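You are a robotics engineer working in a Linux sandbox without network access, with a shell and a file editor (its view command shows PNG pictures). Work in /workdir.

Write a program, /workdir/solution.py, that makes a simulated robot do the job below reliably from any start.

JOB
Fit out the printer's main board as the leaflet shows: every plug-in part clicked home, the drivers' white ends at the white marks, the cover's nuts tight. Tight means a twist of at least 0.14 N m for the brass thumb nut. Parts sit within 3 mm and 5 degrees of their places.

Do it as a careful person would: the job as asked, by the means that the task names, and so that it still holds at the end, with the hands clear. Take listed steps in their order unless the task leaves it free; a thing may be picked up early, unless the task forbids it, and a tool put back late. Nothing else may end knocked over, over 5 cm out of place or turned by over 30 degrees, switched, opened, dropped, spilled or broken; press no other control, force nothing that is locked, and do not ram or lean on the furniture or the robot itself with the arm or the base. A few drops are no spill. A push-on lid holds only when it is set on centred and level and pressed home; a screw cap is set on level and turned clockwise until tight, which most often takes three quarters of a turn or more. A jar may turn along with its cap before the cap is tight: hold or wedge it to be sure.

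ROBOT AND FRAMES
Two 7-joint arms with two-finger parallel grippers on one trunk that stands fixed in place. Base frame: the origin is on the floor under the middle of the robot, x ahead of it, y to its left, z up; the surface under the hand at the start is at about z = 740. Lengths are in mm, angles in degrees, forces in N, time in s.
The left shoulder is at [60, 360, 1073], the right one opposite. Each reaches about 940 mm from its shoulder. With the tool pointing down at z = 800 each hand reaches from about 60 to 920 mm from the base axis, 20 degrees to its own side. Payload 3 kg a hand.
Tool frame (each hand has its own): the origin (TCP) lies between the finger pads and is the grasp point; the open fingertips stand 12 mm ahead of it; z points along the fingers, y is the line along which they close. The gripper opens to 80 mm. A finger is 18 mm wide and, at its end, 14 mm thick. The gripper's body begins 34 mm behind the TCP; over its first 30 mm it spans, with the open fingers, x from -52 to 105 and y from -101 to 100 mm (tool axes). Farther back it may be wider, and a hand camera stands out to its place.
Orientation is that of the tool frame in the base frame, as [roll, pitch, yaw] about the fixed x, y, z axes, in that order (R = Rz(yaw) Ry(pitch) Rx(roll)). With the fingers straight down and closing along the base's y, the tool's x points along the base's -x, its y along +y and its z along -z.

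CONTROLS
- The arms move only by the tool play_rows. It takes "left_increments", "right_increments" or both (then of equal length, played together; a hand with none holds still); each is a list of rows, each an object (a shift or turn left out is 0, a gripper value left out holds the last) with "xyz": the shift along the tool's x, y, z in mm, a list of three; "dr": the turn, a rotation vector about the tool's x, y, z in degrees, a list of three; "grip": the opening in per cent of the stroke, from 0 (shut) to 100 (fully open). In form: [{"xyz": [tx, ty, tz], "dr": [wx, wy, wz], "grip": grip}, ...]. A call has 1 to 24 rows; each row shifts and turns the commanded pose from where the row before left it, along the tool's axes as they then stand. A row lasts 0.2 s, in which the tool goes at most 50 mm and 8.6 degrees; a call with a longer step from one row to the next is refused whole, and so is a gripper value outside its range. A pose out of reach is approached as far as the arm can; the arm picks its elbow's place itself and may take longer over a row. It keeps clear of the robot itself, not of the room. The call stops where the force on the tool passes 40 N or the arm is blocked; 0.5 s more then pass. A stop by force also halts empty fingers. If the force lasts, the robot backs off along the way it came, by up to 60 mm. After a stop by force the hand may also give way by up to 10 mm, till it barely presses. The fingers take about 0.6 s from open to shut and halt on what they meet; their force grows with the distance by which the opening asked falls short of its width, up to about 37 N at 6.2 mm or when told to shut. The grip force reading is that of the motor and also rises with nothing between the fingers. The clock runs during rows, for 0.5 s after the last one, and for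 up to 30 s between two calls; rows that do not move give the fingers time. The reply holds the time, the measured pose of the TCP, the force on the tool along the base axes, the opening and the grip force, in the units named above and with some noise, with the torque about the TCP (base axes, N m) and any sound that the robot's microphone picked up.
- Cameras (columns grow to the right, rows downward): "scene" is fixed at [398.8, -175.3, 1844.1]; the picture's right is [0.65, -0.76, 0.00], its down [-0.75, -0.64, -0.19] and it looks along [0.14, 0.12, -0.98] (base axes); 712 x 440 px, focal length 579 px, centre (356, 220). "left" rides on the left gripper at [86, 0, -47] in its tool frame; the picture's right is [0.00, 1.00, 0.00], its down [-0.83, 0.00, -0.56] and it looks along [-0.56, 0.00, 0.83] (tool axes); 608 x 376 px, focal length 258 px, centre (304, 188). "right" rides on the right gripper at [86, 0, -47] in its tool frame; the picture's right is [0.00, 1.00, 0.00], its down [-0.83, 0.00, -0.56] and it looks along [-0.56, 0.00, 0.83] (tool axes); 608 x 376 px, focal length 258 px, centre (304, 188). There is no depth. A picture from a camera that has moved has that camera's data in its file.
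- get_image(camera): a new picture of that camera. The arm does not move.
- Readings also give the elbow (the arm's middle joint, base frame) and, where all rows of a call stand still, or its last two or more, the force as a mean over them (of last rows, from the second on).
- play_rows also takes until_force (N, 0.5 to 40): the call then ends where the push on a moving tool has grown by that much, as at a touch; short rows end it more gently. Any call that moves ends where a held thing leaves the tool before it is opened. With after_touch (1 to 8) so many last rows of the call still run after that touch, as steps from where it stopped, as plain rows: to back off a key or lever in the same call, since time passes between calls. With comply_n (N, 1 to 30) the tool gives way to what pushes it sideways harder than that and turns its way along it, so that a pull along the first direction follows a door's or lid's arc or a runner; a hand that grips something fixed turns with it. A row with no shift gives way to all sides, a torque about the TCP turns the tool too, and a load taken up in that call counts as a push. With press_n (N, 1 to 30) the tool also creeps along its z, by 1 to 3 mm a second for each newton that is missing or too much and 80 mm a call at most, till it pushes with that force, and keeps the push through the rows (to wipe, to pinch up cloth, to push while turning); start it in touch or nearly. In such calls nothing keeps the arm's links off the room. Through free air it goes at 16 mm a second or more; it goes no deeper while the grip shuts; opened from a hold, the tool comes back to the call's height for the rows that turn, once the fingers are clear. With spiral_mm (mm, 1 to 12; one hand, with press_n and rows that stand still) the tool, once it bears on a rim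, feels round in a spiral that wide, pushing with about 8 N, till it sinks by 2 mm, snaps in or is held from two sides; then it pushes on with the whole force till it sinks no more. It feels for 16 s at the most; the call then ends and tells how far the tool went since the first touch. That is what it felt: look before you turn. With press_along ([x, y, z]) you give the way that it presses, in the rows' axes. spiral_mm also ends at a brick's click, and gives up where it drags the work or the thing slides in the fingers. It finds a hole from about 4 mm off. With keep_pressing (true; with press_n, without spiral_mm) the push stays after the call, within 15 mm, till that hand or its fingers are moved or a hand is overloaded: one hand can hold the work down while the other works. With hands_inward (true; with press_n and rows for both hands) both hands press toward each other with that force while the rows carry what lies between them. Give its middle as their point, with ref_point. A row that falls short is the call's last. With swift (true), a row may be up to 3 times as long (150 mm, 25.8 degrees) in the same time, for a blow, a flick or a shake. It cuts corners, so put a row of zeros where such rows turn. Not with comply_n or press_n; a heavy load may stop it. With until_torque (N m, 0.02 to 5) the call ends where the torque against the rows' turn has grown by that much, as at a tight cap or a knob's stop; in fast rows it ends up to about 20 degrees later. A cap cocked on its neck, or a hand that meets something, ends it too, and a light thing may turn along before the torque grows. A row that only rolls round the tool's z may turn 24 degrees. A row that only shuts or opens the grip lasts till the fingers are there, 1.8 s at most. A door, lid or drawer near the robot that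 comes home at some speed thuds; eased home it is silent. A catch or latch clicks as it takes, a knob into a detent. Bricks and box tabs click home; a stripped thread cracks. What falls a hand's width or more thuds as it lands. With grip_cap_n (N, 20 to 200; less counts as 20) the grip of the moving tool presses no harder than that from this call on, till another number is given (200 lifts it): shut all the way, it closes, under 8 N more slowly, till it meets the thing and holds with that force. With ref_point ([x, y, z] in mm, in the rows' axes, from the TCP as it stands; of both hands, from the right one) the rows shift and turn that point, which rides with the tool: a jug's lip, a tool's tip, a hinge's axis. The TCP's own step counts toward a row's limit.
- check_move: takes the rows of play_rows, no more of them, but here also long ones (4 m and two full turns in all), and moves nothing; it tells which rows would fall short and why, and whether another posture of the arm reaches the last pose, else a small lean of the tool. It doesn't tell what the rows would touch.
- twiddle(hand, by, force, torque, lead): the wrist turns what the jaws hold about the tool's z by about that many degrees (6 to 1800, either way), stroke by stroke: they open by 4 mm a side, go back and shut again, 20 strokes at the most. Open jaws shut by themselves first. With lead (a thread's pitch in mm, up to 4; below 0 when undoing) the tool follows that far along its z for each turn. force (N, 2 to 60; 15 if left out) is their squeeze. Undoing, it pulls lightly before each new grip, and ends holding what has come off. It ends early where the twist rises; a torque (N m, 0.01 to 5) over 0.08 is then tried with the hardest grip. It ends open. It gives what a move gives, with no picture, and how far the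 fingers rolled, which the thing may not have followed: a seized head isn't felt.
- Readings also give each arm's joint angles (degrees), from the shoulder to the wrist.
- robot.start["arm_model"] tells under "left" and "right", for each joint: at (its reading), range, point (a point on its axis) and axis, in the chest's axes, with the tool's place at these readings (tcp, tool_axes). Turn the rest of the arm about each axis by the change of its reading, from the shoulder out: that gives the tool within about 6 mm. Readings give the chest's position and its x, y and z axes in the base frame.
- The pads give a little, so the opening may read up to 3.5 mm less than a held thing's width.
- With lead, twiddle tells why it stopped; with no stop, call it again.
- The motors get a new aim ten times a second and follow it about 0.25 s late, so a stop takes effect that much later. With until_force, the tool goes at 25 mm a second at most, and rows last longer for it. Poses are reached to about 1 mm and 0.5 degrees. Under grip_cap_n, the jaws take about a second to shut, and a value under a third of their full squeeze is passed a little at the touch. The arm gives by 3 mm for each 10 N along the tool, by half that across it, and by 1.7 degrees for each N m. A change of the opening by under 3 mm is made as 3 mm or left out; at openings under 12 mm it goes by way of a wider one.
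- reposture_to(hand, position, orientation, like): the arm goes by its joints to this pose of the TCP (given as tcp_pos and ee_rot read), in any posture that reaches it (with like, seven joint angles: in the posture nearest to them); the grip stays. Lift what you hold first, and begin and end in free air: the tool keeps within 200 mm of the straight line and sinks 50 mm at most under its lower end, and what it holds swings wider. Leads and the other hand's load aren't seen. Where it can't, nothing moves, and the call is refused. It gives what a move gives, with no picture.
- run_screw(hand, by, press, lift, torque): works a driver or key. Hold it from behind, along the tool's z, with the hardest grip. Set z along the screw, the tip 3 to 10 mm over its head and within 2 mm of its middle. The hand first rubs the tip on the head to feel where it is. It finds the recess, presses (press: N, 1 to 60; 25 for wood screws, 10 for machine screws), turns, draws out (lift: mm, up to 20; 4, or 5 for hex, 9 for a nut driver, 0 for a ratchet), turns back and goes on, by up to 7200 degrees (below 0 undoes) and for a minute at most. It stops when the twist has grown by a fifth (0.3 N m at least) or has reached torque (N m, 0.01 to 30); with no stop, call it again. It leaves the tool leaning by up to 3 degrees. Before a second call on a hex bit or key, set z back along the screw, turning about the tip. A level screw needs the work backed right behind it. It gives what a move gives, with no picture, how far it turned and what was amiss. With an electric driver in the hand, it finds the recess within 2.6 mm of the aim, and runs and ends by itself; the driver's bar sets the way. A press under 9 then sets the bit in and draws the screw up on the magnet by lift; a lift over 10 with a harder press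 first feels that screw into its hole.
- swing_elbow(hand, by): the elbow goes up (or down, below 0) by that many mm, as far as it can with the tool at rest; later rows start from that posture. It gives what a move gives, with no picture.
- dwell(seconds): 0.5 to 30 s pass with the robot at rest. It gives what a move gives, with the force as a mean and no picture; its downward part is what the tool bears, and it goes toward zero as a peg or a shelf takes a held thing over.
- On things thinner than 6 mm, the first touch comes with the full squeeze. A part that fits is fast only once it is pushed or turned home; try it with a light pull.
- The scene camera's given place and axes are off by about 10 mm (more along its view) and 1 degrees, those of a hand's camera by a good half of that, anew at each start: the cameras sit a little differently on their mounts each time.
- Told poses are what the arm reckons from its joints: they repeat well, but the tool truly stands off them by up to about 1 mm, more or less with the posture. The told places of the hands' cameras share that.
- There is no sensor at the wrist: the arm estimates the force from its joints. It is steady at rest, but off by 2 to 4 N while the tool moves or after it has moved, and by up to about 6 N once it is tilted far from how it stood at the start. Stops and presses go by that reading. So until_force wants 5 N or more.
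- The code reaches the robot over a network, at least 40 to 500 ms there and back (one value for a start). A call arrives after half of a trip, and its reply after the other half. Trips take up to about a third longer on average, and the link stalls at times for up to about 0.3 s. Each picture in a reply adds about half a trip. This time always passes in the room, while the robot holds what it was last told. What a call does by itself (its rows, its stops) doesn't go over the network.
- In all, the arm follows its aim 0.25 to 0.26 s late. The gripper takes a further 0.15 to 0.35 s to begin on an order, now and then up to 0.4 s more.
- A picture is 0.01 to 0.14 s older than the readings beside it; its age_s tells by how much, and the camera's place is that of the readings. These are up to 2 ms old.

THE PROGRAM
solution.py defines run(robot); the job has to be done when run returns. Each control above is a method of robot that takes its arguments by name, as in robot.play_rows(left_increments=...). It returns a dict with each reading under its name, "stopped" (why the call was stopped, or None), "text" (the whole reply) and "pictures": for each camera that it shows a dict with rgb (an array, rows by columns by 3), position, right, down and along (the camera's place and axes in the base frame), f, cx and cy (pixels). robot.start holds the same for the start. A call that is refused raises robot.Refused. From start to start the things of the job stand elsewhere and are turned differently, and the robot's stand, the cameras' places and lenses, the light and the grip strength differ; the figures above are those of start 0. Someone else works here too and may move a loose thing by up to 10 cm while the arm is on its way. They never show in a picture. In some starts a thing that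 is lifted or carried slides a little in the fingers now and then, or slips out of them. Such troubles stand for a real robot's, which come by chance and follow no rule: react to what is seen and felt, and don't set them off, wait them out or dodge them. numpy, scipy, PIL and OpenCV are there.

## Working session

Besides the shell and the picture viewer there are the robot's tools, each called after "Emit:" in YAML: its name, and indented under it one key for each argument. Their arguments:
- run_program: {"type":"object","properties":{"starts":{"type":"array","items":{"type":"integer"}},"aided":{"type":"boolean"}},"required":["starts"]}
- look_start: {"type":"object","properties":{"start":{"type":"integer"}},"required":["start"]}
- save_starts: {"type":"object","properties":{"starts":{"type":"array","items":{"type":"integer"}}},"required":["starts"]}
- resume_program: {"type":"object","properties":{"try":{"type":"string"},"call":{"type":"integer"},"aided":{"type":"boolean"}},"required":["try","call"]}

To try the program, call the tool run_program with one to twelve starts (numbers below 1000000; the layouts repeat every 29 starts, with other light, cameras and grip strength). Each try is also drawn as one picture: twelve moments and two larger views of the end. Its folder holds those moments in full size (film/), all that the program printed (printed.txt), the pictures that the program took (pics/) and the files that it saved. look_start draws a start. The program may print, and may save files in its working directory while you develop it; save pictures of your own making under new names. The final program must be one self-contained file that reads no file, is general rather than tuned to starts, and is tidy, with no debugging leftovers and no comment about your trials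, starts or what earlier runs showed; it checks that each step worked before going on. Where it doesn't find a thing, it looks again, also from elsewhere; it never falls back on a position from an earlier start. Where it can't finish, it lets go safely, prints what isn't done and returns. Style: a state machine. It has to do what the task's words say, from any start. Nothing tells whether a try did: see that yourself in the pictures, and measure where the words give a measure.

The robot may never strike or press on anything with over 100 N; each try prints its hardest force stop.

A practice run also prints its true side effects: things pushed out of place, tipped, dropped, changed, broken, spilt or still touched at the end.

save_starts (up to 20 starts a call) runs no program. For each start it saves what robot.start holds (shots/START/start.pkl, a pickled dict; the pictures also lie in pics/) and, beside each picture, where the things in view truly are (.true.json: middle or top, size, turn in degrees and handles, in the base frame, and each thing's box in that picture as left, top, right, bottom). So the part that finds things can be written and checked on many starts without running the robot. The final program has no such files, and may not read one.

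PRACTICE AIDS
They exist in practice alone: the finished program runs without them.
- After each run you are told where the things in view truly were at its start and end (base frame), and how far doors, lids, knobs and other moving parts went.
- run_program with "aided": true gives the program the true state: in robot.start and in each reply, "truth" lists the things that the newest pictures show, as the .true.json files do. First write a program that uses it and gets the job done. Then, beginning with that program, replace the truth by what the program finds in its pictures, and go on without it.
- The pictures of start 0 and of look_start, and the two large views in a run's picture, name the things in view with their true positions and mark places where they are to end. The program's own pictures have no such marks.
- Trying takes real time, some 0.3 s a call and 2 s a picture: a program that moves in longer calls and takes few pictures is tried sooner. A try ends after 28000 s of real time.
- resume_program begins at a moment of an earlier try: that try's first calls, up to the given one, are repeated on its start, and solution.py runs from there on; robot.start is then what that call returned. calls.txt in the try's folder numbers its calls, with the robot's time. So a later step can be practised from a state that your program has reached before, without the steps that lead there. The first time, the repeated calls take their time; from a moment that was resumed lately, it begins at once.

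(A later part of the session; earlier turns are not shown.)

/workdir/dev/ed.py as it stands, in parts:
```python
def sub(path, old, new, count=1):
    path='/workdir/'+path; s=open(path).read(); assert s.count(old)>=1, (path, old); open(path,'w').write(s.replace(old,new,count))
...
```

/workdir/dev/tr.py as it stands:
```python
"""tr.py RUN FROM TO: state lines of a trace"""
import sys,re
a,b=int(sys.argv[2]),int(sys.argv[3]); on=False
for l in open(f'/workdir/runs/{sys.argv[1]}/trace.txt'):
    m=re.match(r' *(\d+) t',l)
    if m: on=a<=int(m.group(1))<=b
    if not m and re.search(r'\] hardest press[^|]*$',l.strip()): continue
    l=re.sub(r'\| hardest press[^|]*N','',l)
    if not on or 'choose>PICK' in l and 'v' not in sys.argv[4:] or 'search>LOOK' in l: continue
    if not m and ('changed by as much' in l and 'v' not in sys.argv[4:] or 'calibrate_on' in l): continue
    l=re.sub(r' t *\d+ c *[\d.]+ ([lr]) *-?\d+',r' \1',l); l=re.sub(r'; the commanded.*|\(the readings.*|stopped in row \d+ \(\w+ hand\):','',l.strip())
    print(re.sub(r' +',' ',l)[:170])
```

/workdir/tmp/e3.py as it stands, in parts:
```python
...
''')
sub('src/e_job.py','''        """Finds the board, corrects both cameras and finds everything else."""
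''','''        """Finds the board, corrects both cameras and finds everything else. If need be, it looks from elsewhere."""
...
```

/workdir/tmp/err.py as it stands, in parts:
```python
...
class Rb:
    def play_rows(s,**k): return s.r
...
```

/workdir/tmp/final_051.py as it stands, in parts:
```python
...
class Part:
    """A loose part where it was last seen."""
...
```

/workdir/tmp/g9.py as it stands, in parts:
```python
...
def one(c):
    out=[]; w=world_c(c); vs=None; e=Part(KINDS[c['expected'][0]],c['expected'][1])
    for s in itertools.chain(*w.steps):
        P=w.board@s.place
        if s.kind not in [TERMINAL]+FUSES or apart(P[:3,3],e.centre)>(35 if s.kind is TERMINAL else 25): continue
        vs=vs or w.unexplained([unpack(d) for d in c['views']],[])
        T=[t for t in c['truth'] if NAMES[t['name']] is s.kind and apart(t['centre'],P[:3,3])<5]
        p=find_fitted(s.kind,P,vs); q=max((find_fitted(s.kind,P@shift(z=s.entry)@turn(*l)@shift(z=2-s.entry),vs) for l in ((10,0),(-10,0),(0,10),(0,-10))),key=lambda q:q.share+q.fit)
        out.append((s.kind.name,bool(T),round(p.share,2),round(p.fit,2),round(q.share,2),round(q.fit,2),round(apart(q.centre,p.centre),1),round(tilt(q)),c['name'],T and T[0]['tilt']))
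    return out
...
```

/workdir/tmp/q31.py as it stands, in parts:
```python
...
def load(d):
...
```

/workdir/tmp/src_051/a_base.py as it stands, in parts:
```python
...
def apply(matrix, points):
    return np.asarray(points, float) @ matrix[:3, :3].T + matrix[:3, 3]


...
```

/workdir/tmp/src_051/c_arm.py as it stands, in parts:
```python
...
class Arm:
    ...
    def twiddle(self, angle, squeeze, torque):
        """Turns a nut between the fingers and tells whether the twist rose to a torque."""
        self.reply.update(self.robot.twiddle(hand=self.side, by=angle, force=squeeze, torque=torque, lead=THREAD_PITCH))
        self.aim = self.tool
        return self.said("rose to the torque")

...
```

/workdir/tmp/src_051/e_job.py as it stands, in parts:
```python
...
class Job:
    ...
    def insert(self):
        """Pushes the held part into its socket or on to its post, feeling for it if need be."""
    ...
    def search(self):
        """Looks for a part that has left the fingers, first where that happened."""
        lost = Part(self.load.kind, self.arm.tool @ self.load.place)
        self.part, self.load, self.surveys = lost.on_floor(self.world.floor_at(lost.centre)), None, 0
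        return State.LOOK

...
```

View /workdir/tmp/a.png

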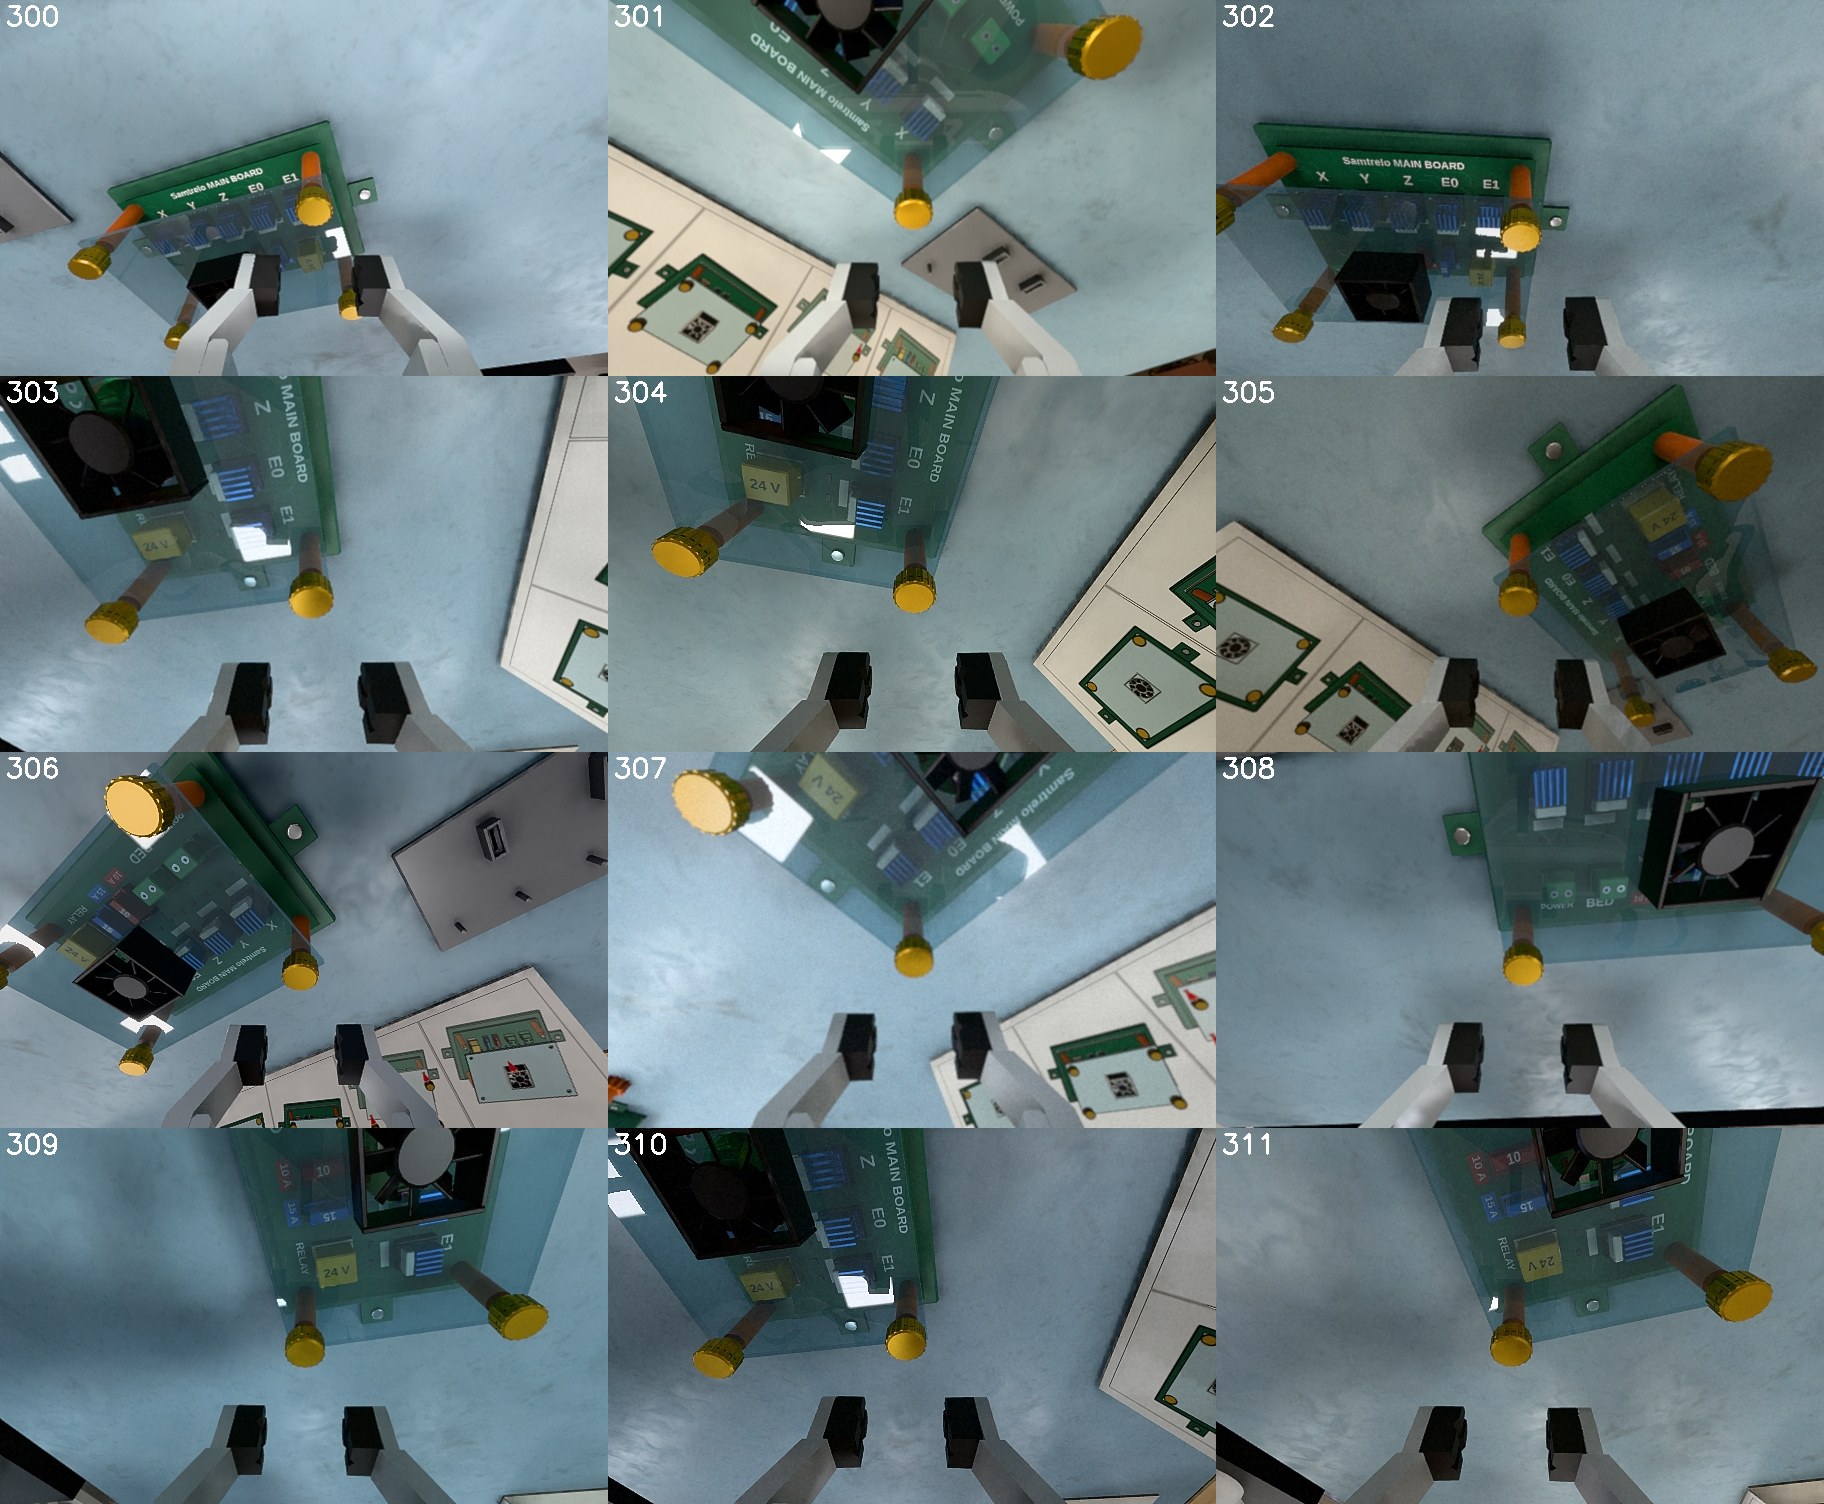

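```bash
cd /workdir && python - <<'EOF'
import glob
for d in sorted(glob.glob('runs/051_*')):
    L=[l.split() for l in open(d+'/calls.txt')]; out=[]; last=None
    for p,l in zip(L,L[1:]):
        if l[3]=='twiddle':
            if last is None or int(l[0])-last>8: out.append([])
            out[-1].append(round(float(l[1])-float(p[1]))); last=int(l[0])
    print(d[-3:],out)
EOF
for r in 045 046 047; do python dev/odd.py $r | grep -v twiddle | grep -i -E "^=|start|passed|40 N|limit" | cut -c1-260; done | head -60
```

```text
300 [[58, 50, 46, 32, 36, 31], [41, 57, 47, 22, 31, 30], [50, 59, 47, 24, 44, 33, 34, 29], [57, 51, 46, 40, 34, 42]]
301 [[58, 51, 46, 16], [58, 51, 46, 40], [58, 51, 46, 53, 55], [50, 50, 55, 31]]
302 [[42, 59, 48, 34, 45, 13], [60, 52, 47, 47, 33, 46], [51, 60, 48, 34, 74, 13], [52, 52, 65, 20]]
303 [[42, 58, 47, 16], [59, 52, 48, 27], [51, 59, 47, 18], [51, 51, 55, 13]]
304 [[42, 60, 49, 13], [59, 52, 50, 14], [52, 60, 50, 16], [52, 52, 58, 36]]
305 [[59, 52, 48, 17], [42, 60, 48, 13], [51, 60, 49, 13], [60, 52, 57, 13]]
306 [[58, 51, 47, 13], [58, 52, 46, 14], [59, 51, 46, 14], [58, 51, 55, 32, 13]]
307 [[59, 52, 49, 33, 43, 26], [42, 60, 48, 34, 25], [51, 60, 50, 42], [60, 52, 48, 47, 55, 13]]
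308 [[58, 51, 46, 43, 32, 36], [41, 58, 47, 34, 35, 14], [49, 58, 46, 23, 33, 36, 16], [58, 50, 47, 32, 36, 33, 42, 39]]
309 [[59, 52, 50, 14], [60, 52, 48, 13], [43, 59, 49, 15], [51, 60, 49, 13]]
310 [[41, 59, 47, 16], [58, 51, 46, 13], [50, 59, 48, 17], [50, 51, 55, 13]]
311 [[58, 51, 48, 32, 24, 26], [58, 51, 47, 34, 44, 23, 14], [42, 59, 49, 24, 31, 52], [50, 59, 47, 24, 33, 54, 13]]
== 045_start121 picks 28 aside 6 hand 5 spirals 5 finals 4
== 045_start123 picks 29 aside 8 hand 4 spirals 4 finals 10
== 045_start124 picks 22 aside 2 hand 3 spirals 5 finals 11
== 045_start126 picks 22 aside 2 hand 2 spirals 4 finals 4
== 045_start128 picks 24 aside 4 hand 2 spirals 7 finals 14
== 045_start129 picks 23 aside 3 hand 2 spirals 7 finals 13
== 045_start136 picks 26 aside 6 hand 3 spirals 5 finals 4
== 045_start137 picks 22 aside 2 hand 2 spirals 4 finals 10
== 045_start138 picks 22 aside 3 hand 2 spirals 4 finals 9
== 045_start140 picks 23 aside 3 hand 3 spirals 4 finals 10
== 045_start142 picks 25 aside 2 hand 4 spirals 6 finals 5
== 045_start143 picks 25 aside 4 hand 3 spirals 4 finals 4
== 046_start145 picks 28 aside 7 hand 3 spirals 4 finals 12
== 046_start146 picks 23 aside 4 hand 2 spirals 4 finals 11
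== 046_start147 picks 26 aside 4 hand 3 spirals 4 finals 9
== 046_start148 picks 26 aside 5 hand 3 spirals 5 finals 7
== 046_start149 picks 24 aside 5 hand 2 spirals 7 finals 4
== 046_start151 picks 24 aside 4 hand 2 spirals 5 finals 6
== 046_start154 picks 23 aside 3 hand 2 spirals 4 finals 12
== 046_start156 picks 24 aside 4 hand 2 spirals 4 finals 13
== 046_start159 picks 23 aside 2 hand 3 spirals 7 finals 4
 199 play_rows {'press_n': 25.0, 'spiral_mm': 4} [654.8, -74.6, 785.7] the left tool went since the first touch: [3.2, 2.9, 0.0] | stopped in row 6 (left hand): the force on the tool passed 
== 046_start160 picks 26 aside 5 hand 5 spirals 4 finals 4
 510 play_rows {} [635.4, 71.9, 751.0] stopped in row 1 (left hand): the force on the tool passed its limit at 40 N (the readings are from after the stop); the commanded pose is now the meas
== 046_start161 picks 21 aside 2 hand 2 spirals 5 finals 11
== 046_start162 picks 20 aside 1 hand 3 spirals 5 finals 12
== 047_start200 picks 37 aside 5 hand 9 spirals 5 finals 13
== 047_start201 picks 40 aside 7 hand 8 spirals 7 finals 4
== 047_start202 picks 45 aside 9 hand 12 spirals 7 finals 5
 444 play_rows {} [444.3, -26.3, 752.8] stopped in row 1 (right hand): the force on the tool passed its limit at 40 N (the readings are from after the stop); the commanded pose is now the me
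== 047_start204 picks 35 aside 6 hand 10 spirals 7 finals 4Traceback (most recent call last):
  File "/workdir/dev/odd.py", line 24, in <module>
    a,b=(np.array(re.search(r'held \[([^\]]*)\]',x).group(1).split(),float) for x in(p[-1],l)) if (np:=__import__('numpy')) else 0
    ^^^
  File "/workdir/dev/odd.py", line 24, in <genexpr>
    a,b=(np.array(re.search(r'held \[([^\]]*)\]',x).group(1).split(),float) for x in(p[-1],l)) if (np:=__import__('numpy')) else 0
                  ^^^^^^^^^^^^^^^^^^^^^^^^^^^^^^^^^^^^^^^
AttributeError: 'NoneType' object has no attribute 'group'
```

```bash
cd /workdir && python - <<'EOF'
import pickle,glob,numpy as np
def log(d):
    f=open(d+'/log.pkl','rb')
    while True:
        try: yield pickle.load(f)
        except Exception: return
for d in ['runs/045_start128']:
    n=0
    for e in log(d):
        if e['call']=='twiddle':
            r=e['reply']; s=e['args']['hand']; n+=1
            if n>14: break
            print(e['n'],s[0],e['args']['by'],e['args']['torque'],r[s+'_tcp_pos'],r[s+'_torque'],' | '.join(l for l in r['text'].split('\n') if not l.startswith(('left_','right_','chest','t:')))[:330])
print()
for d in sorted(glob.glob('runs/04[0567]*')+glob.glob('runs/038*')):
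    g={'left':[],'right':[]}; lv=[]; tag=None
    for e in log(d):
        if e['call']=='play_rows' and e['tag']=='pick':
            s='left' if 'left_increments' in e['args'] else 'right'
            if e['args'].get('grip_cap_n')==200 and e['reply'][s+'_finger_gap']<25: g[s].append(e['reply'][s+'_gripper_force'])
        if e['call']=='twiddle' and e['args']['torque']>.11 and 'rose to' in e['reply']['text']: lv.append(e['args']['hand'][0]+str(e['args']['torque']))
    if lv: print(d[-12:],{k[0]:round(float(np.max(v)),0) for k,v in g.items() if v},lv)
EOF
```

```text
596 l 800 0.1 [680.7, 55.1, 818.6] [-0.03, 0.07, 0.11] fingers rolled: 800.0 | strokes: 5
599 l 800 0.1 [681.0, 55.3, 814.2] [0.04, 0.13, 0.06] fingers rolled: 800.0 | strokes: 6
601 l 800 0.1 [680.4, 54.6, 814.8] [-0.1, -0.13, 0.04] fingers rolled: 582.0 | strokes: 6 | stopped: the twist at the wrist rose to the torque asked for
603 l 300 0.25 [680.7, 55.4, 818.0] [-0.13, -0.36, 0.19] fingers rolled: 300.0 | strokes: 3
605 l 300 0.25 [681.2, 55.2, 817.9] [-0.04, 0.07, 0.13] fingers rolled: 300.0 | strokes: 3
608 l 300 0.2 [680.6, 55.2, 817.8] [-0.13, 0.06, 0.06] fingers rolled: 201.0 | strokes: 7 | stopped: the twist at the wrist rose to the torque asked for
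642 l 800 0.1 [580.9, 55.6, 816.8] [0.05, 0.16, 0.04] fingers rolled: 800.0 | strokes: 6
645 l 800 0.1 [580.5, 55.1, 814.3] [0.15, -0.07, 0.12] fingers rolled: 800.0 | strokes: 6
648 l 800 0.1 [579.7, 55.2, 815.0] [0.03, 0.12, 0.11] fingers rolled: 586.0 | strokes: 5 | stopped: the twist at the wrist rose to the torque asked for
650 l 300 0.25 [580.2, 55.7, 817.5] [0.02, 0.22, 0.09] fingers rolled: 300.0 | strokes: 4
653 l 300 0.25 [581.1, 55.1, 817.3] [-0.05, -0.13, 0.09] fingers rolled: 300.0 | strokes: 3
657 l 300 0.2 [580.7, 57.3, 817.4] [-0.13, 0.18, 0.09] fingers rolled: 253.0 | strokes: 9
661 l 300 0.18 [580.4, 55.0, 816.4] [0.16, 0.12, 0.08] fingers rolled: 42.0 | strokes: 2 | stopped: the twist at the wrist rose to the torque asked for
684 l 800 0.1 [580.7, -95.2, 817.9] [-0.09, 0.2, 0.07] fingers rolled: 800.0 | strokes: 6

/038_start32 {'l': 29.0, 'r': 30.0} ['l0.18', 'l0.2', 'l0.2', 'r0.2']
/038_start33 {'l': 45.0, 'r': 46.0} ['l0.25', 'l0.25', 'l0.25', 'l0.25']
/038_start35 {'l': 23.0, 'r': 24.0} ['l0.2', 'l0.18', 'r0.2', 'r0.2']
/038_start38 {'l': 42.0, 'r': 41.0} ['r0.25', 'l0.25', 'l0.25', 'r0.25']
/038_start40 {'l': 40.0, 'r': 41.0} ['l0.25', 'r0.25', 'r0.25', 'r0.25']
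/038_start43 {'l': 40.0, 'r': 40.0} ['l0.25', 'l0.25', 'l0.25', 'l0.25']
/038_start44 {'l': 40.0, 'r': 40.0} ['l0.25', 'l0.25', 'l0.25', 'r0.25']
/038_start45 {'l': 28.0, 'r': 28.0} ['r0.18', 'l0.2', 'r0.2', 'r0.18']
/038_start46 {'l': 41.0, 'r': 42.0} ['l0.25', 'l0.25', 'l0.25', 'r0.25']
/038_start47 {'l': 32.0, 'r': 31.0} ['l0.25', 'l0.25', 'l0.25', 'r0.25']
/038_start48 {'l': 34.0, 'r': 34.0} ['r0.2', 'l0.2', 'l0.2', 'l0.2']
/038_start52 {'l': 26.0, 'r': 25.0} ['l0.2', 'l0.2', 'l0.2', 'l0.25']
/040_start49 {'l': 38.0, 'r': 39.0} ['l0.25', 'l0.25', 'r0.25', 'r0.25']
/040_start53 {'l': 29.0, 'r': 30.0} ['l0.2', 'l0.18', 'l0.2', 'r0.18']
/040_start54 {'l': 44.0, 'r': 43.0} ['l0.25', 'l0.25', 'r0.25', 'r0.25']
/040_start55 {'l': 44.0, 'r': 43.0} ['r0.25', 'l0.25', 'r0.25', 'l0.25']
/040_start56 {'l': 28.0, 'r': 27.0} ['r0.2', 'r0.2', 'r0.2', 'r0.25']
/040_start74 {'l': 43.0, 'r': 44.0} ['r0.25', 'l0.25', 'r0.25']
045_start121 {'l': 39.0, 'r': 39.0} ['l0.25', 'l0.25', 'l0.25', 'r0.25']
045_start123 {'l': 32.0, 'r': 33.0} ['l0.25', 'l0.2', 'l0.2', 'r0.2']
045_start124 {'l': 30.0, 'r': 31.0} ['l0.25', 'l0.2', 'l0.2', 'l0.18']
045_start126 {'l': 34.0, 'r': 33.0} ['r0.25', 'l0.25', 'l0.25', 'l0.25']
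045_start128 {'l': 27.0, 'r': 27.0} ['l0.2', 'l0.18', 'l0.2', 'l0.18']
045_start129 {'l': 26.0, 'r': 26.0} ['l0.18', 'l0.2', 'l0.2', 'l0.2']
045_start136 {'l': 43.0, 'r': 43.0} ['l0.25', 'l0.25', 'l0.25', 'l0.25']
045_start137 {'l': 37.0, 'r': 38.0} ['r0.2', 'l0.2', 'l0.25', 'l0.2']
045_start138 {'l': 31.0, 'r': 30.0} ['l0.2', 'l0.2', 'l0.25', 'r0.25']
045_start140 {'l': 27.0, 'r': 27.0} ['l0.2', 'l0.2', 'l0.25', 'r0.2']
045_start142 {'l': 43.0, 'r': 42.0} ['l0.25', 'l0.25', 'l0.25', 'l0.25']
045_start143 {'l': 40.0, 'r': 40.0} ['r0.25', 'l0.25', 'l0.25', 'r0.25']
046_start145 {'l': 22.0, 'r': 22.0} ['l0.2', 'l0.25', 'l0.2', 'r0.18']
046_start146 {'l': 30.0, 'r': 29.0} ['l0.2', 'l0.18', 'l0.25', 'r0.2']
046_start147 {'l': 27.0, 'r': 28.0} ['l0.2', 'l0.25', 'l0.25', 'r0.2']
046_start148 {'l': 30.0, 'r': 30.0} ['l0.25', 'l0.2', 'r0.25', 'r0.25']
046_start149 {'l': 32.0, 'r': 32.0} ['l0.25', 'l0.25', 'l0.25', 'l0.25']
046_start151 {'l': 38.0, 'r': 39.0} ['l0.25', 'l0.25', 'r0.25', 'r0.25']
046_start154 {'l': 27.0, 'r': 27.0} ['l0.18', 'l0.25', 'l0.2', 'l0.2']
046_start156 {'l': 27.0, 'r': 28.0} ['l0.2', 'r0.2', 'r0.18', 'r0.2']
046_start159 {'l': 35.0, 'r': 35.0} ['l0.25', 'l0.25', 'l0.25', 'l0.25']
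046_start160 {'l': 42.0, 'r': 42.0} ['l0.25', 'l0.25', 'l0.25', 'r0.25']
046_start161 {'l': 29.0, 'r': 30.0} ['r0.2', 'l0.25', 'r0.2', 'r0.18']
046_start162 {'l': 22.0, 'r': 22.0} ['l0.2', 'l0.2', 'l0.2', 'r0.2']
047_start200 {'l': 22.0, 'r': 22.0} ['l0.2', 'l0.2', 'r0.18', 'r0.2']
047_start201 {'l': 44.0, 'r': 44.0} ['r0.25', 'l0.25', 'l0.25', 'r0.25']
047_start202 {'l': 36.0, 'r': 35.0} ['l0.25', 'l0.25', 'r0.25', 'r0.25']
047_start204 {'l': 34.0, 'r': 34.0} ['l0.25', 'l0.25', 'l0.25', 'r0.25']
047_start208 {'l': 42.0, 'r': 42.0} ['l0.25', 'r0.25', 'r0.25']
047_start212 {'l': 45.0, 'r': 44.0} ['l0.25', 'r0.25', 'l0.25', 'l0.25']
047_start219 {'l': 28.0, 'r': 29.0} ['r0.2', 'l0.2', 'r0.2', 'r0.18']
```

```bash
cd /workdir && for d in 046_start145 045_start136 051_start308; do grep -m4 twiddle runs/$d/calls.txt | tr '\n' ';'; echo; done; python dev/tr.py 046_start145 600 900 | grep -E "screw" | head -4;  python dev/tr.py 045_start136 500 900 | grep -E "screw" | head -4
cat > solution.py <<'EOF'
import numpy as np
def run(robot):
    st = robot.start
    side = min(('left', 'right'), key=lambda s: st[s + '_tcp_pos'][2])
    p0 = np.array(st[side + '_tcp_pos'])
    def nut():
        r = robot.get_image(camera=side)
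        ns = [t for t in r['truth'] if 'nut' in str(t.get('name'))]
        t = min(ns, key=lambda t: np.linalg.norm(np.array(t['middle']) - p0))
        return {k: v for k, v in t.items() if k in ('middle', 'turn', 'turned', 'turn_deg', 'yaw')} or t
    def centre():
        r = robot.dwell(seconds=0.5)
        from scipy.spatial.transform import Rotation as R
        rot = R.from_euler('xyz', r[side + '_ee_rot'], degrees=True)
        d = rot.inv().apply(np.r_[p0[:2], p0[2] - 3.0] - r[side + '_tcp_pos'])
        robot.play_rows(**{side + '_increments': [{'xyz': d.tolist()}]})
    def tw(by, force, torque):
        r = robot.twiddle(hand=side, by=by, force=force, torque=torque, lead=0.8)
        text = ' | '.join(l for l in r['text'].split('\n') if l.startswith(('fingers', 'stopped')))
        centre(); print(by, force, torque, text[:70], nut())
        return 'rose to' in r['text']
    tw(800, 15, 0.1); tw(800, 15, 0.1)
    for torque in (0.02, 0.04, 0.06):
        tw(100, 15, torque)
    tw(600, 15, 0.06)
    for torque in (0.1, 0.12, 0.14, 0.16, 0.18, 0.2, 0.25, 0.25, 0.3):
        tw(300, 60, torque)
EOF
python -c "
import json,glob;print(json.load(open(glob.glob('shots/0/pics/*scene.true.json')[0]))[0] if isinstance(json.load(open(glob.glob('shots/0/pics/*scene.true.json')[0])),list) else str(json.load(open(glob.glob('shots/0/pics/*scene.true.json')[0])))[:400])"
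```

```text
661 1562.7 s twiddle;663 1613.8 s twiddle;665 1660.3 s twiddle;668 1696.1 s twiddle;
630 1393.9 s twiddle;633 1456.8 s twiddle;636 1507.2 s twiddle;638 1521.8 s twiddle;
608 1126.6 s twiddle;610 1178.2 s twiddle;612 1224.7 s twiddle;614 1268.5 s twiddle;
660 l screw>CHECK tight True
697 l screw>CHECK tight True
730 l screw>CHECK tight True
785 r screw>CHECK tight True
629 l screw>CHECK tight True
661 l screw>CHECK tight True
693 l screw>CHECK tight True
722 l screw>CHECK tight True
{'time_s': 0.0, 'things': [{'name': 'spacer sleeve', 'centre': [739.0, -41.0, 760.0], 'size': [12.0, 12.0, 40.0], 'yaw': -103.0, 'tilt': 0, 'foot_top_z': [740.0, 780.0], 'box': [415, 142, 423, 154]}, {'name': 'spacer sleeve', 'centre': [814.0, 14.0, 760.0], 'size': [12.0, 12.0, 40.0], 'yaw': -5.0, 'tilt': 0, 'foot_top_z': [740.0, 780.0], 'box': [418, 96, 426, 109]}, {'name': 'spacer sleeve', 'cent
```

```bash
cd /workdir && python - <<'EOF'
s=open('solution.py').read()
s=s.replace("ns = [t for t in r['truth'] if","T = r['truth']; T = T['things'] if isinstance(T, dict) else T\n        ns = [t for t in T if").replace("t['middle']","t['centre']").replace("('middle', 'turn', 'turned', 'turn_deg', 'yaw')","('centre', 'yaw')")
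open('solution.py','w').write(s); open('tmp/nutprobe.py','w').write(s)
EOF
```

```text
(no output)
```

Emit:
resume_program:
  try: "045_start136"
  call: 629
  aided: true

```text
start 136: the program ran to its end; ended at 1733 s after 60 calls; force stops 0; side effects: none; picture: runs/052_start136/film.png
truly, at the start (base frame, mm): spacer sleeve middle [456.0, 50.0, 760.0], turned 127.0 degrees; spacer sleeve middle [651.0, 352.0, 760.0], turned -90.0 degrees; spacer sleeve middle [892.0, 266.0, 760.0], turned -41.0 degrees; spacer sleeve middle [583.0, -144.0, 746.0], turned -164.0 degrees; fan cover middle [697.0, -284.0, 752.0], turned -68.0 degrees; motor driver middle [506.0, 334.0, 751.0], turned -154.0 degrees; motor driver middle [628.0, 227.0, 751.0], turned -88.0 degrees; motor driver middle [459.0, 203.0, 751.0], turned -49.0 degrees; motor driver middle [514.0, 62.0, 751.0], turned -118.0 degrees; motor driver middle [488.0, 102.0, 751.0], turned -23.0 degrees; terminal block middle [805.0, -34.0, 751.0], turned 86.0 degrees; terminal block middle [740.0, -29.0, 751.0], turned 41.0 degrees; red fuse middle [605.0, 275.0, 743.0], turned -76.0 degrees; blue fuse middle [795.0, 56.0, 743.0], turned -134.0 degrees; yellow relay middle [523.0, 7.0, 753.0], turned 53.0 degrees; brass thumb nut middle [651.0, 317.0, 748.0], turned -63.0 degrees
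truly, at the end (base frame, mm): spacer sleeve middle [680.0, 55.0, 776.0], turned 178.0 degrees; spacer sleeve middle [580.0, 55.0, 776.0], turned 66.0 degrees; spacer sleeve middle [680.0, -95.0, 776.0], turned -108.0 degrees; spacer sleeve middle [580.0, -95.0, 776.0], turned 41.0 degrees; fan cover middle [630.0, -20.0, 808.0], turned -90.0 degrees; motor driver middle [650.0, 8.0, 767.0], turned -90.0 degrees; motor driver middle [650.0, -48.0, 767.0], turned -91.0 degrees; motor driver middle [650.0, 36.0, 767.0], turned -90.0 degrees; motor driver middle [650.0, -76.0, 767.0], turned -91.0 degrees; terminal block middle [602.0, 4.0, 768.0], turned 90.0 degrees; terminal block middle [602.0, 32.0, 768.0], turned 90.0 degrees; red fuse middle [602.0, -23.0, 765.0], turned -90.0 degrees; blue fuse middle [602.0, -42.0, 765.0], turned 90.0 degrees; yellow relay middle [602.0, -70.0, 769.0], turned -90.0 degrees; brass thumb nut middle [651.0, 317.0, 748.0], turned -63.0 degrees; brass thumb nut middle [680.0, 55.0, 808.0], turned -39.0 degrees
800 15 0.1 fingers rolled: 800.0 {'centre': [651.0, 317.0, 748.0], 'yaw': -63.0}
800 15 0.1 fingers rolled: 800.0 {'centre': [651.0, 317.0, 748.0], 'yaw': -63.0}
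100 15 0.02 fingers rolled: 3.0 | stopped: the twist at the wrist rose to the torq {'centre': [680.0, 55.0, 809.0], 'yaw': -157.0}
100 15 0.04 fingers rolled: 100.0 {'centre': [651.0, 317.0, 748.0], 'yaw': -63.0}
100 15 0.06 fingers rolled: 100.0 {'centre': [651.0, 317.0, 748.0], 'yaw': -63.0}
600 15 0.06 fingers rolled: 336.0 | stopped: the twist at the wrist rose to the to {'centre': [651.0, 317.0, 748.0], 'yaw': -63.0}
300 60 0.1 fingers rolled: 2.0 | stopped: the twist at the wrist rose to the torq {'centre': [651.0, 317.0, 748.0], 'yaw': -63.0}
300 60 0.12 fingers rolled: 1.0 | stopped: the twist at the wrist rose to the torq {'centre': [651.0, 317.0, 748.0], 'yaw': -63.0}
300 60 0.14 fingers rolled: 1.0 | stopped: the twist at the wrist rose to the torq {'centre': [651.0, 317.0, 748.0], 'yaw': -63.0}
300 60 0.16 fingers rolled: 2.0 | stopped: the twist at the wrist rose to the torq {'centre': [651.0, 317.0, 748.0], 'yaw': -63.0}
300 60 0.18 fingers rolled: 2.0 | stopped: the twist at the wrist rose to the torq {'centre': [651.0, 317.0, 748.0], 'yaw': -63.0}
300 60 0.2 fingers rolled: 2.0 | stopped: the twist at the wrist rose to the torq {'centre': [651.0, 317.0, 748.0], 'yaw': -63.0}
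300 60 0.25 fingers rolled: 17.0 | stopped: the twist at the wrist rose to the tor {'centre': [651.0, 317.0, 748.0], 'yaw': -63.0}
300 60 0.25 fingers rolled: 2.0 | stopped: the twist at the wrist rose to the torq {'centre': [651.0, 317.0, 748.0], 'yaw': -63.0}
300 60 0.3 fingers rolled: 213.0 | stopped: the twist at the wrist rose to the to {'centre': [651.0, 317.0, 748.0], 'yaw': -63.0}
```

Emit:
resume_program:
  try: "051_start308"
  call: 607
  aided: true

```text
start 308: the program ran to its end; ended at 1552 s after 60 calls; force stops 0; side effects: none; picture: runs/053_start308/film.png
truly, at the start (base frame, mm): spacer sleeve middle [573.0, 262.0, 760.0], turned 51.0 degrees; spacer sleeve middle [621.0, 169.0, 760.0], turned 33.0 degrees; spacer sleeve middle [510.0, 87.0, 760.0], turned 33.0 degrees; spacer sleeve middle [790.0, -32.0, 760.0], turned 164.0 degrees; fan cover middle [645.0, -453.0, 752.0], turned 14.0 degrees; motor driver middle [344.0, 155.0, 751.0], turned 21.0 degrees; motor driver middle [459.0, 99.0, 751.0], turned 152.0 degrees; motor driver middle [533.0, 9.0, 751.0], turned -87.0 degrees; motor driver middle [450.0, -38.0, 751.0], turned -111.0 degrees; motor driver middle [455.0, -126.0, 751.0], turned 132.0 degrees; terminal block middle [744.0, -44.0, 751.0], turned -23.0 degrees; terminal block middle [740.0, -340.0, 751.0], turned -33.0 degrees; red fuse middle [705.0, -252.0, 743.0], turned -83.0 degrees; blue fuse middle [524.0, 215.0, 743.0], turned -176.0 degrees; yellow relay middle [483.0, -257.0, 753.0], turned 91.0 degrees; brass thumb nut middle [618.0, 104.0, 748.0], turned 57.0 degrees
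truly, at the end (base frame, mm): spacer sleeve middle [580.0, -45.0, 776.0], turned -149.0 degrees; spacer sleeve middle [580.0, -194.0, 776.0], turned -79.0 degrees; spacer sleeve middle [680.0, -45.0, 776.0], turned 79.0 degrees; spacer sleeve middle [680.0, -195.0, 776.0], turned 106.0 degrees; fan cover middle [631.0, -120.0, 808.0], turned 90.0 degrees; motor driver middle [650.0, -64.0, 767.0], turned -90.0 degrees; motor driver middle [650.0, -92.0, 767.0], turned -90.0 degrees; motor driver middle [650.0, -120.0, 767.0], turned -90.0 degrees; motor driver middle [650.0, -148.0, 767.0], turned -90.0 degrees; motor driver middle [650.0, -176.0, 767.0], turned -90.0 degrees; terminal block middle [602.0, -68.0, 768.0], turned 90.0 degrees; terminal block middle [602.0, -96.0, 768.0], turned -90.0 degrees; red fuse middle [602.0, -123.0, 765.0], turned -90.0 degrees; blue fuse middle [602.0, -142.0, 765.0], turned -90.0 degrees; yellow relay middle [602.0, -170.0, 769.0], turned 89.0 degrees; brass thumb nut middle [618.0, 104.0, 748.0], turned 57.0 degrees
800 15 0.1 fingers rolled: 800.0 {'centre': [618.0, 104.0, 748.0], 'yaw': 57.0}
800 15 0.1 fingers rolled: 800.0 {'centre': [618.0, 104.0, 748.0], 'yaw': 57.0}
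100 15 0.02 fingers rolled: 61.0 | stopped: the twist at the wrist rose to the tor {'centre': [618.0, 104.0, 748.0], 'yaw': 57.0}
100 15 0.04 fingers rolled: 100.0 {'centre': [618.0, 104.0, 748.0], 'yaw': 57.0}
100 15 0.06 fingers rolled: 100.0 {'centre': [618.0, 104.0, 748.0], 'yaw': 57.0}
600 15 0.06 fingers rolled: 299.0 {'centre': [618.0, 104.0, 748.0], 'yaw': 57.0}
300 60 0.1 fingers rolled: 2.0 | stopped: the twist at the wrist rose to the torq {'centre': [618.0, 104.0, 748.0], 'yaw': 57.0}
300 60 0.12 fingers rolled: 2.0 | stopped: the twist at the wrist rose to the torq {'centre': [618.0, 104.0, 748.0], 'yaw': 57.0}
300 60 0.14 fingers rolled: 1.0 | stopped: the twist at the wrist rose to the torq {'centre': [618.0, 104.0, 748.0], 'yaw': 57.0}
300 60 0.16 fingers rolled: 61.0 | stopped: the twist at the wrist rose to the tor {'centre': [618.0, 104.0, 748.0], 'yaw': 57.0}
300 60 0.18 fingers rolled: 2.0 | stopped: the twist at the wrist rose to the torq {'centre': [618.0, 104.0, 748.0], 'yaw': 57.0}
300 60 0.2 fingers rolled: 205.0 | stopped: the twist at the wrist rose to the to {'centre': [618.0, 104.0, 748.0], 'yaw': 57.0}
300 60 0.25 fingers rolled: 300.0 {'centre': [618.0, 104.0, 748.0], 'yaw': 57.0}
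300 60 0.25 fingers rolled: 300.0 {'centre': [618.0, 104.0, 748.0], 'yaw': 57.0}
300 60 0.3 fingers rolled: 300.0 {'centre': [618.0, 104.0, 748.0], 'yaw': 57.0}
```

```bash
cd /workdir && cp tmp/final_051.py solution.py
```

```text
(no output)
```

```bash
cd /workdir && python - <<'EOF'
import sys; sys.path.insert(0,'/workdir/dev')
from ed import *
sub('src/e_job.py','''        lost = Part(self.load.kind, self.arm.tool @ self.load.place)
''','''        print(f"The {self.load.kind.name} has left the fingers; looking for it")
        lost = Part(self.load.kind, self.arm.tool @ self.load.place)
''')
EOF
dev/build.sh && diff solution.py tmp/final_051.py; cp solution.py tmp/final_054.py
```

```text
2129d2128
<         print(f"The {self.load.kind.name} has left the fingers; looking for it")
```

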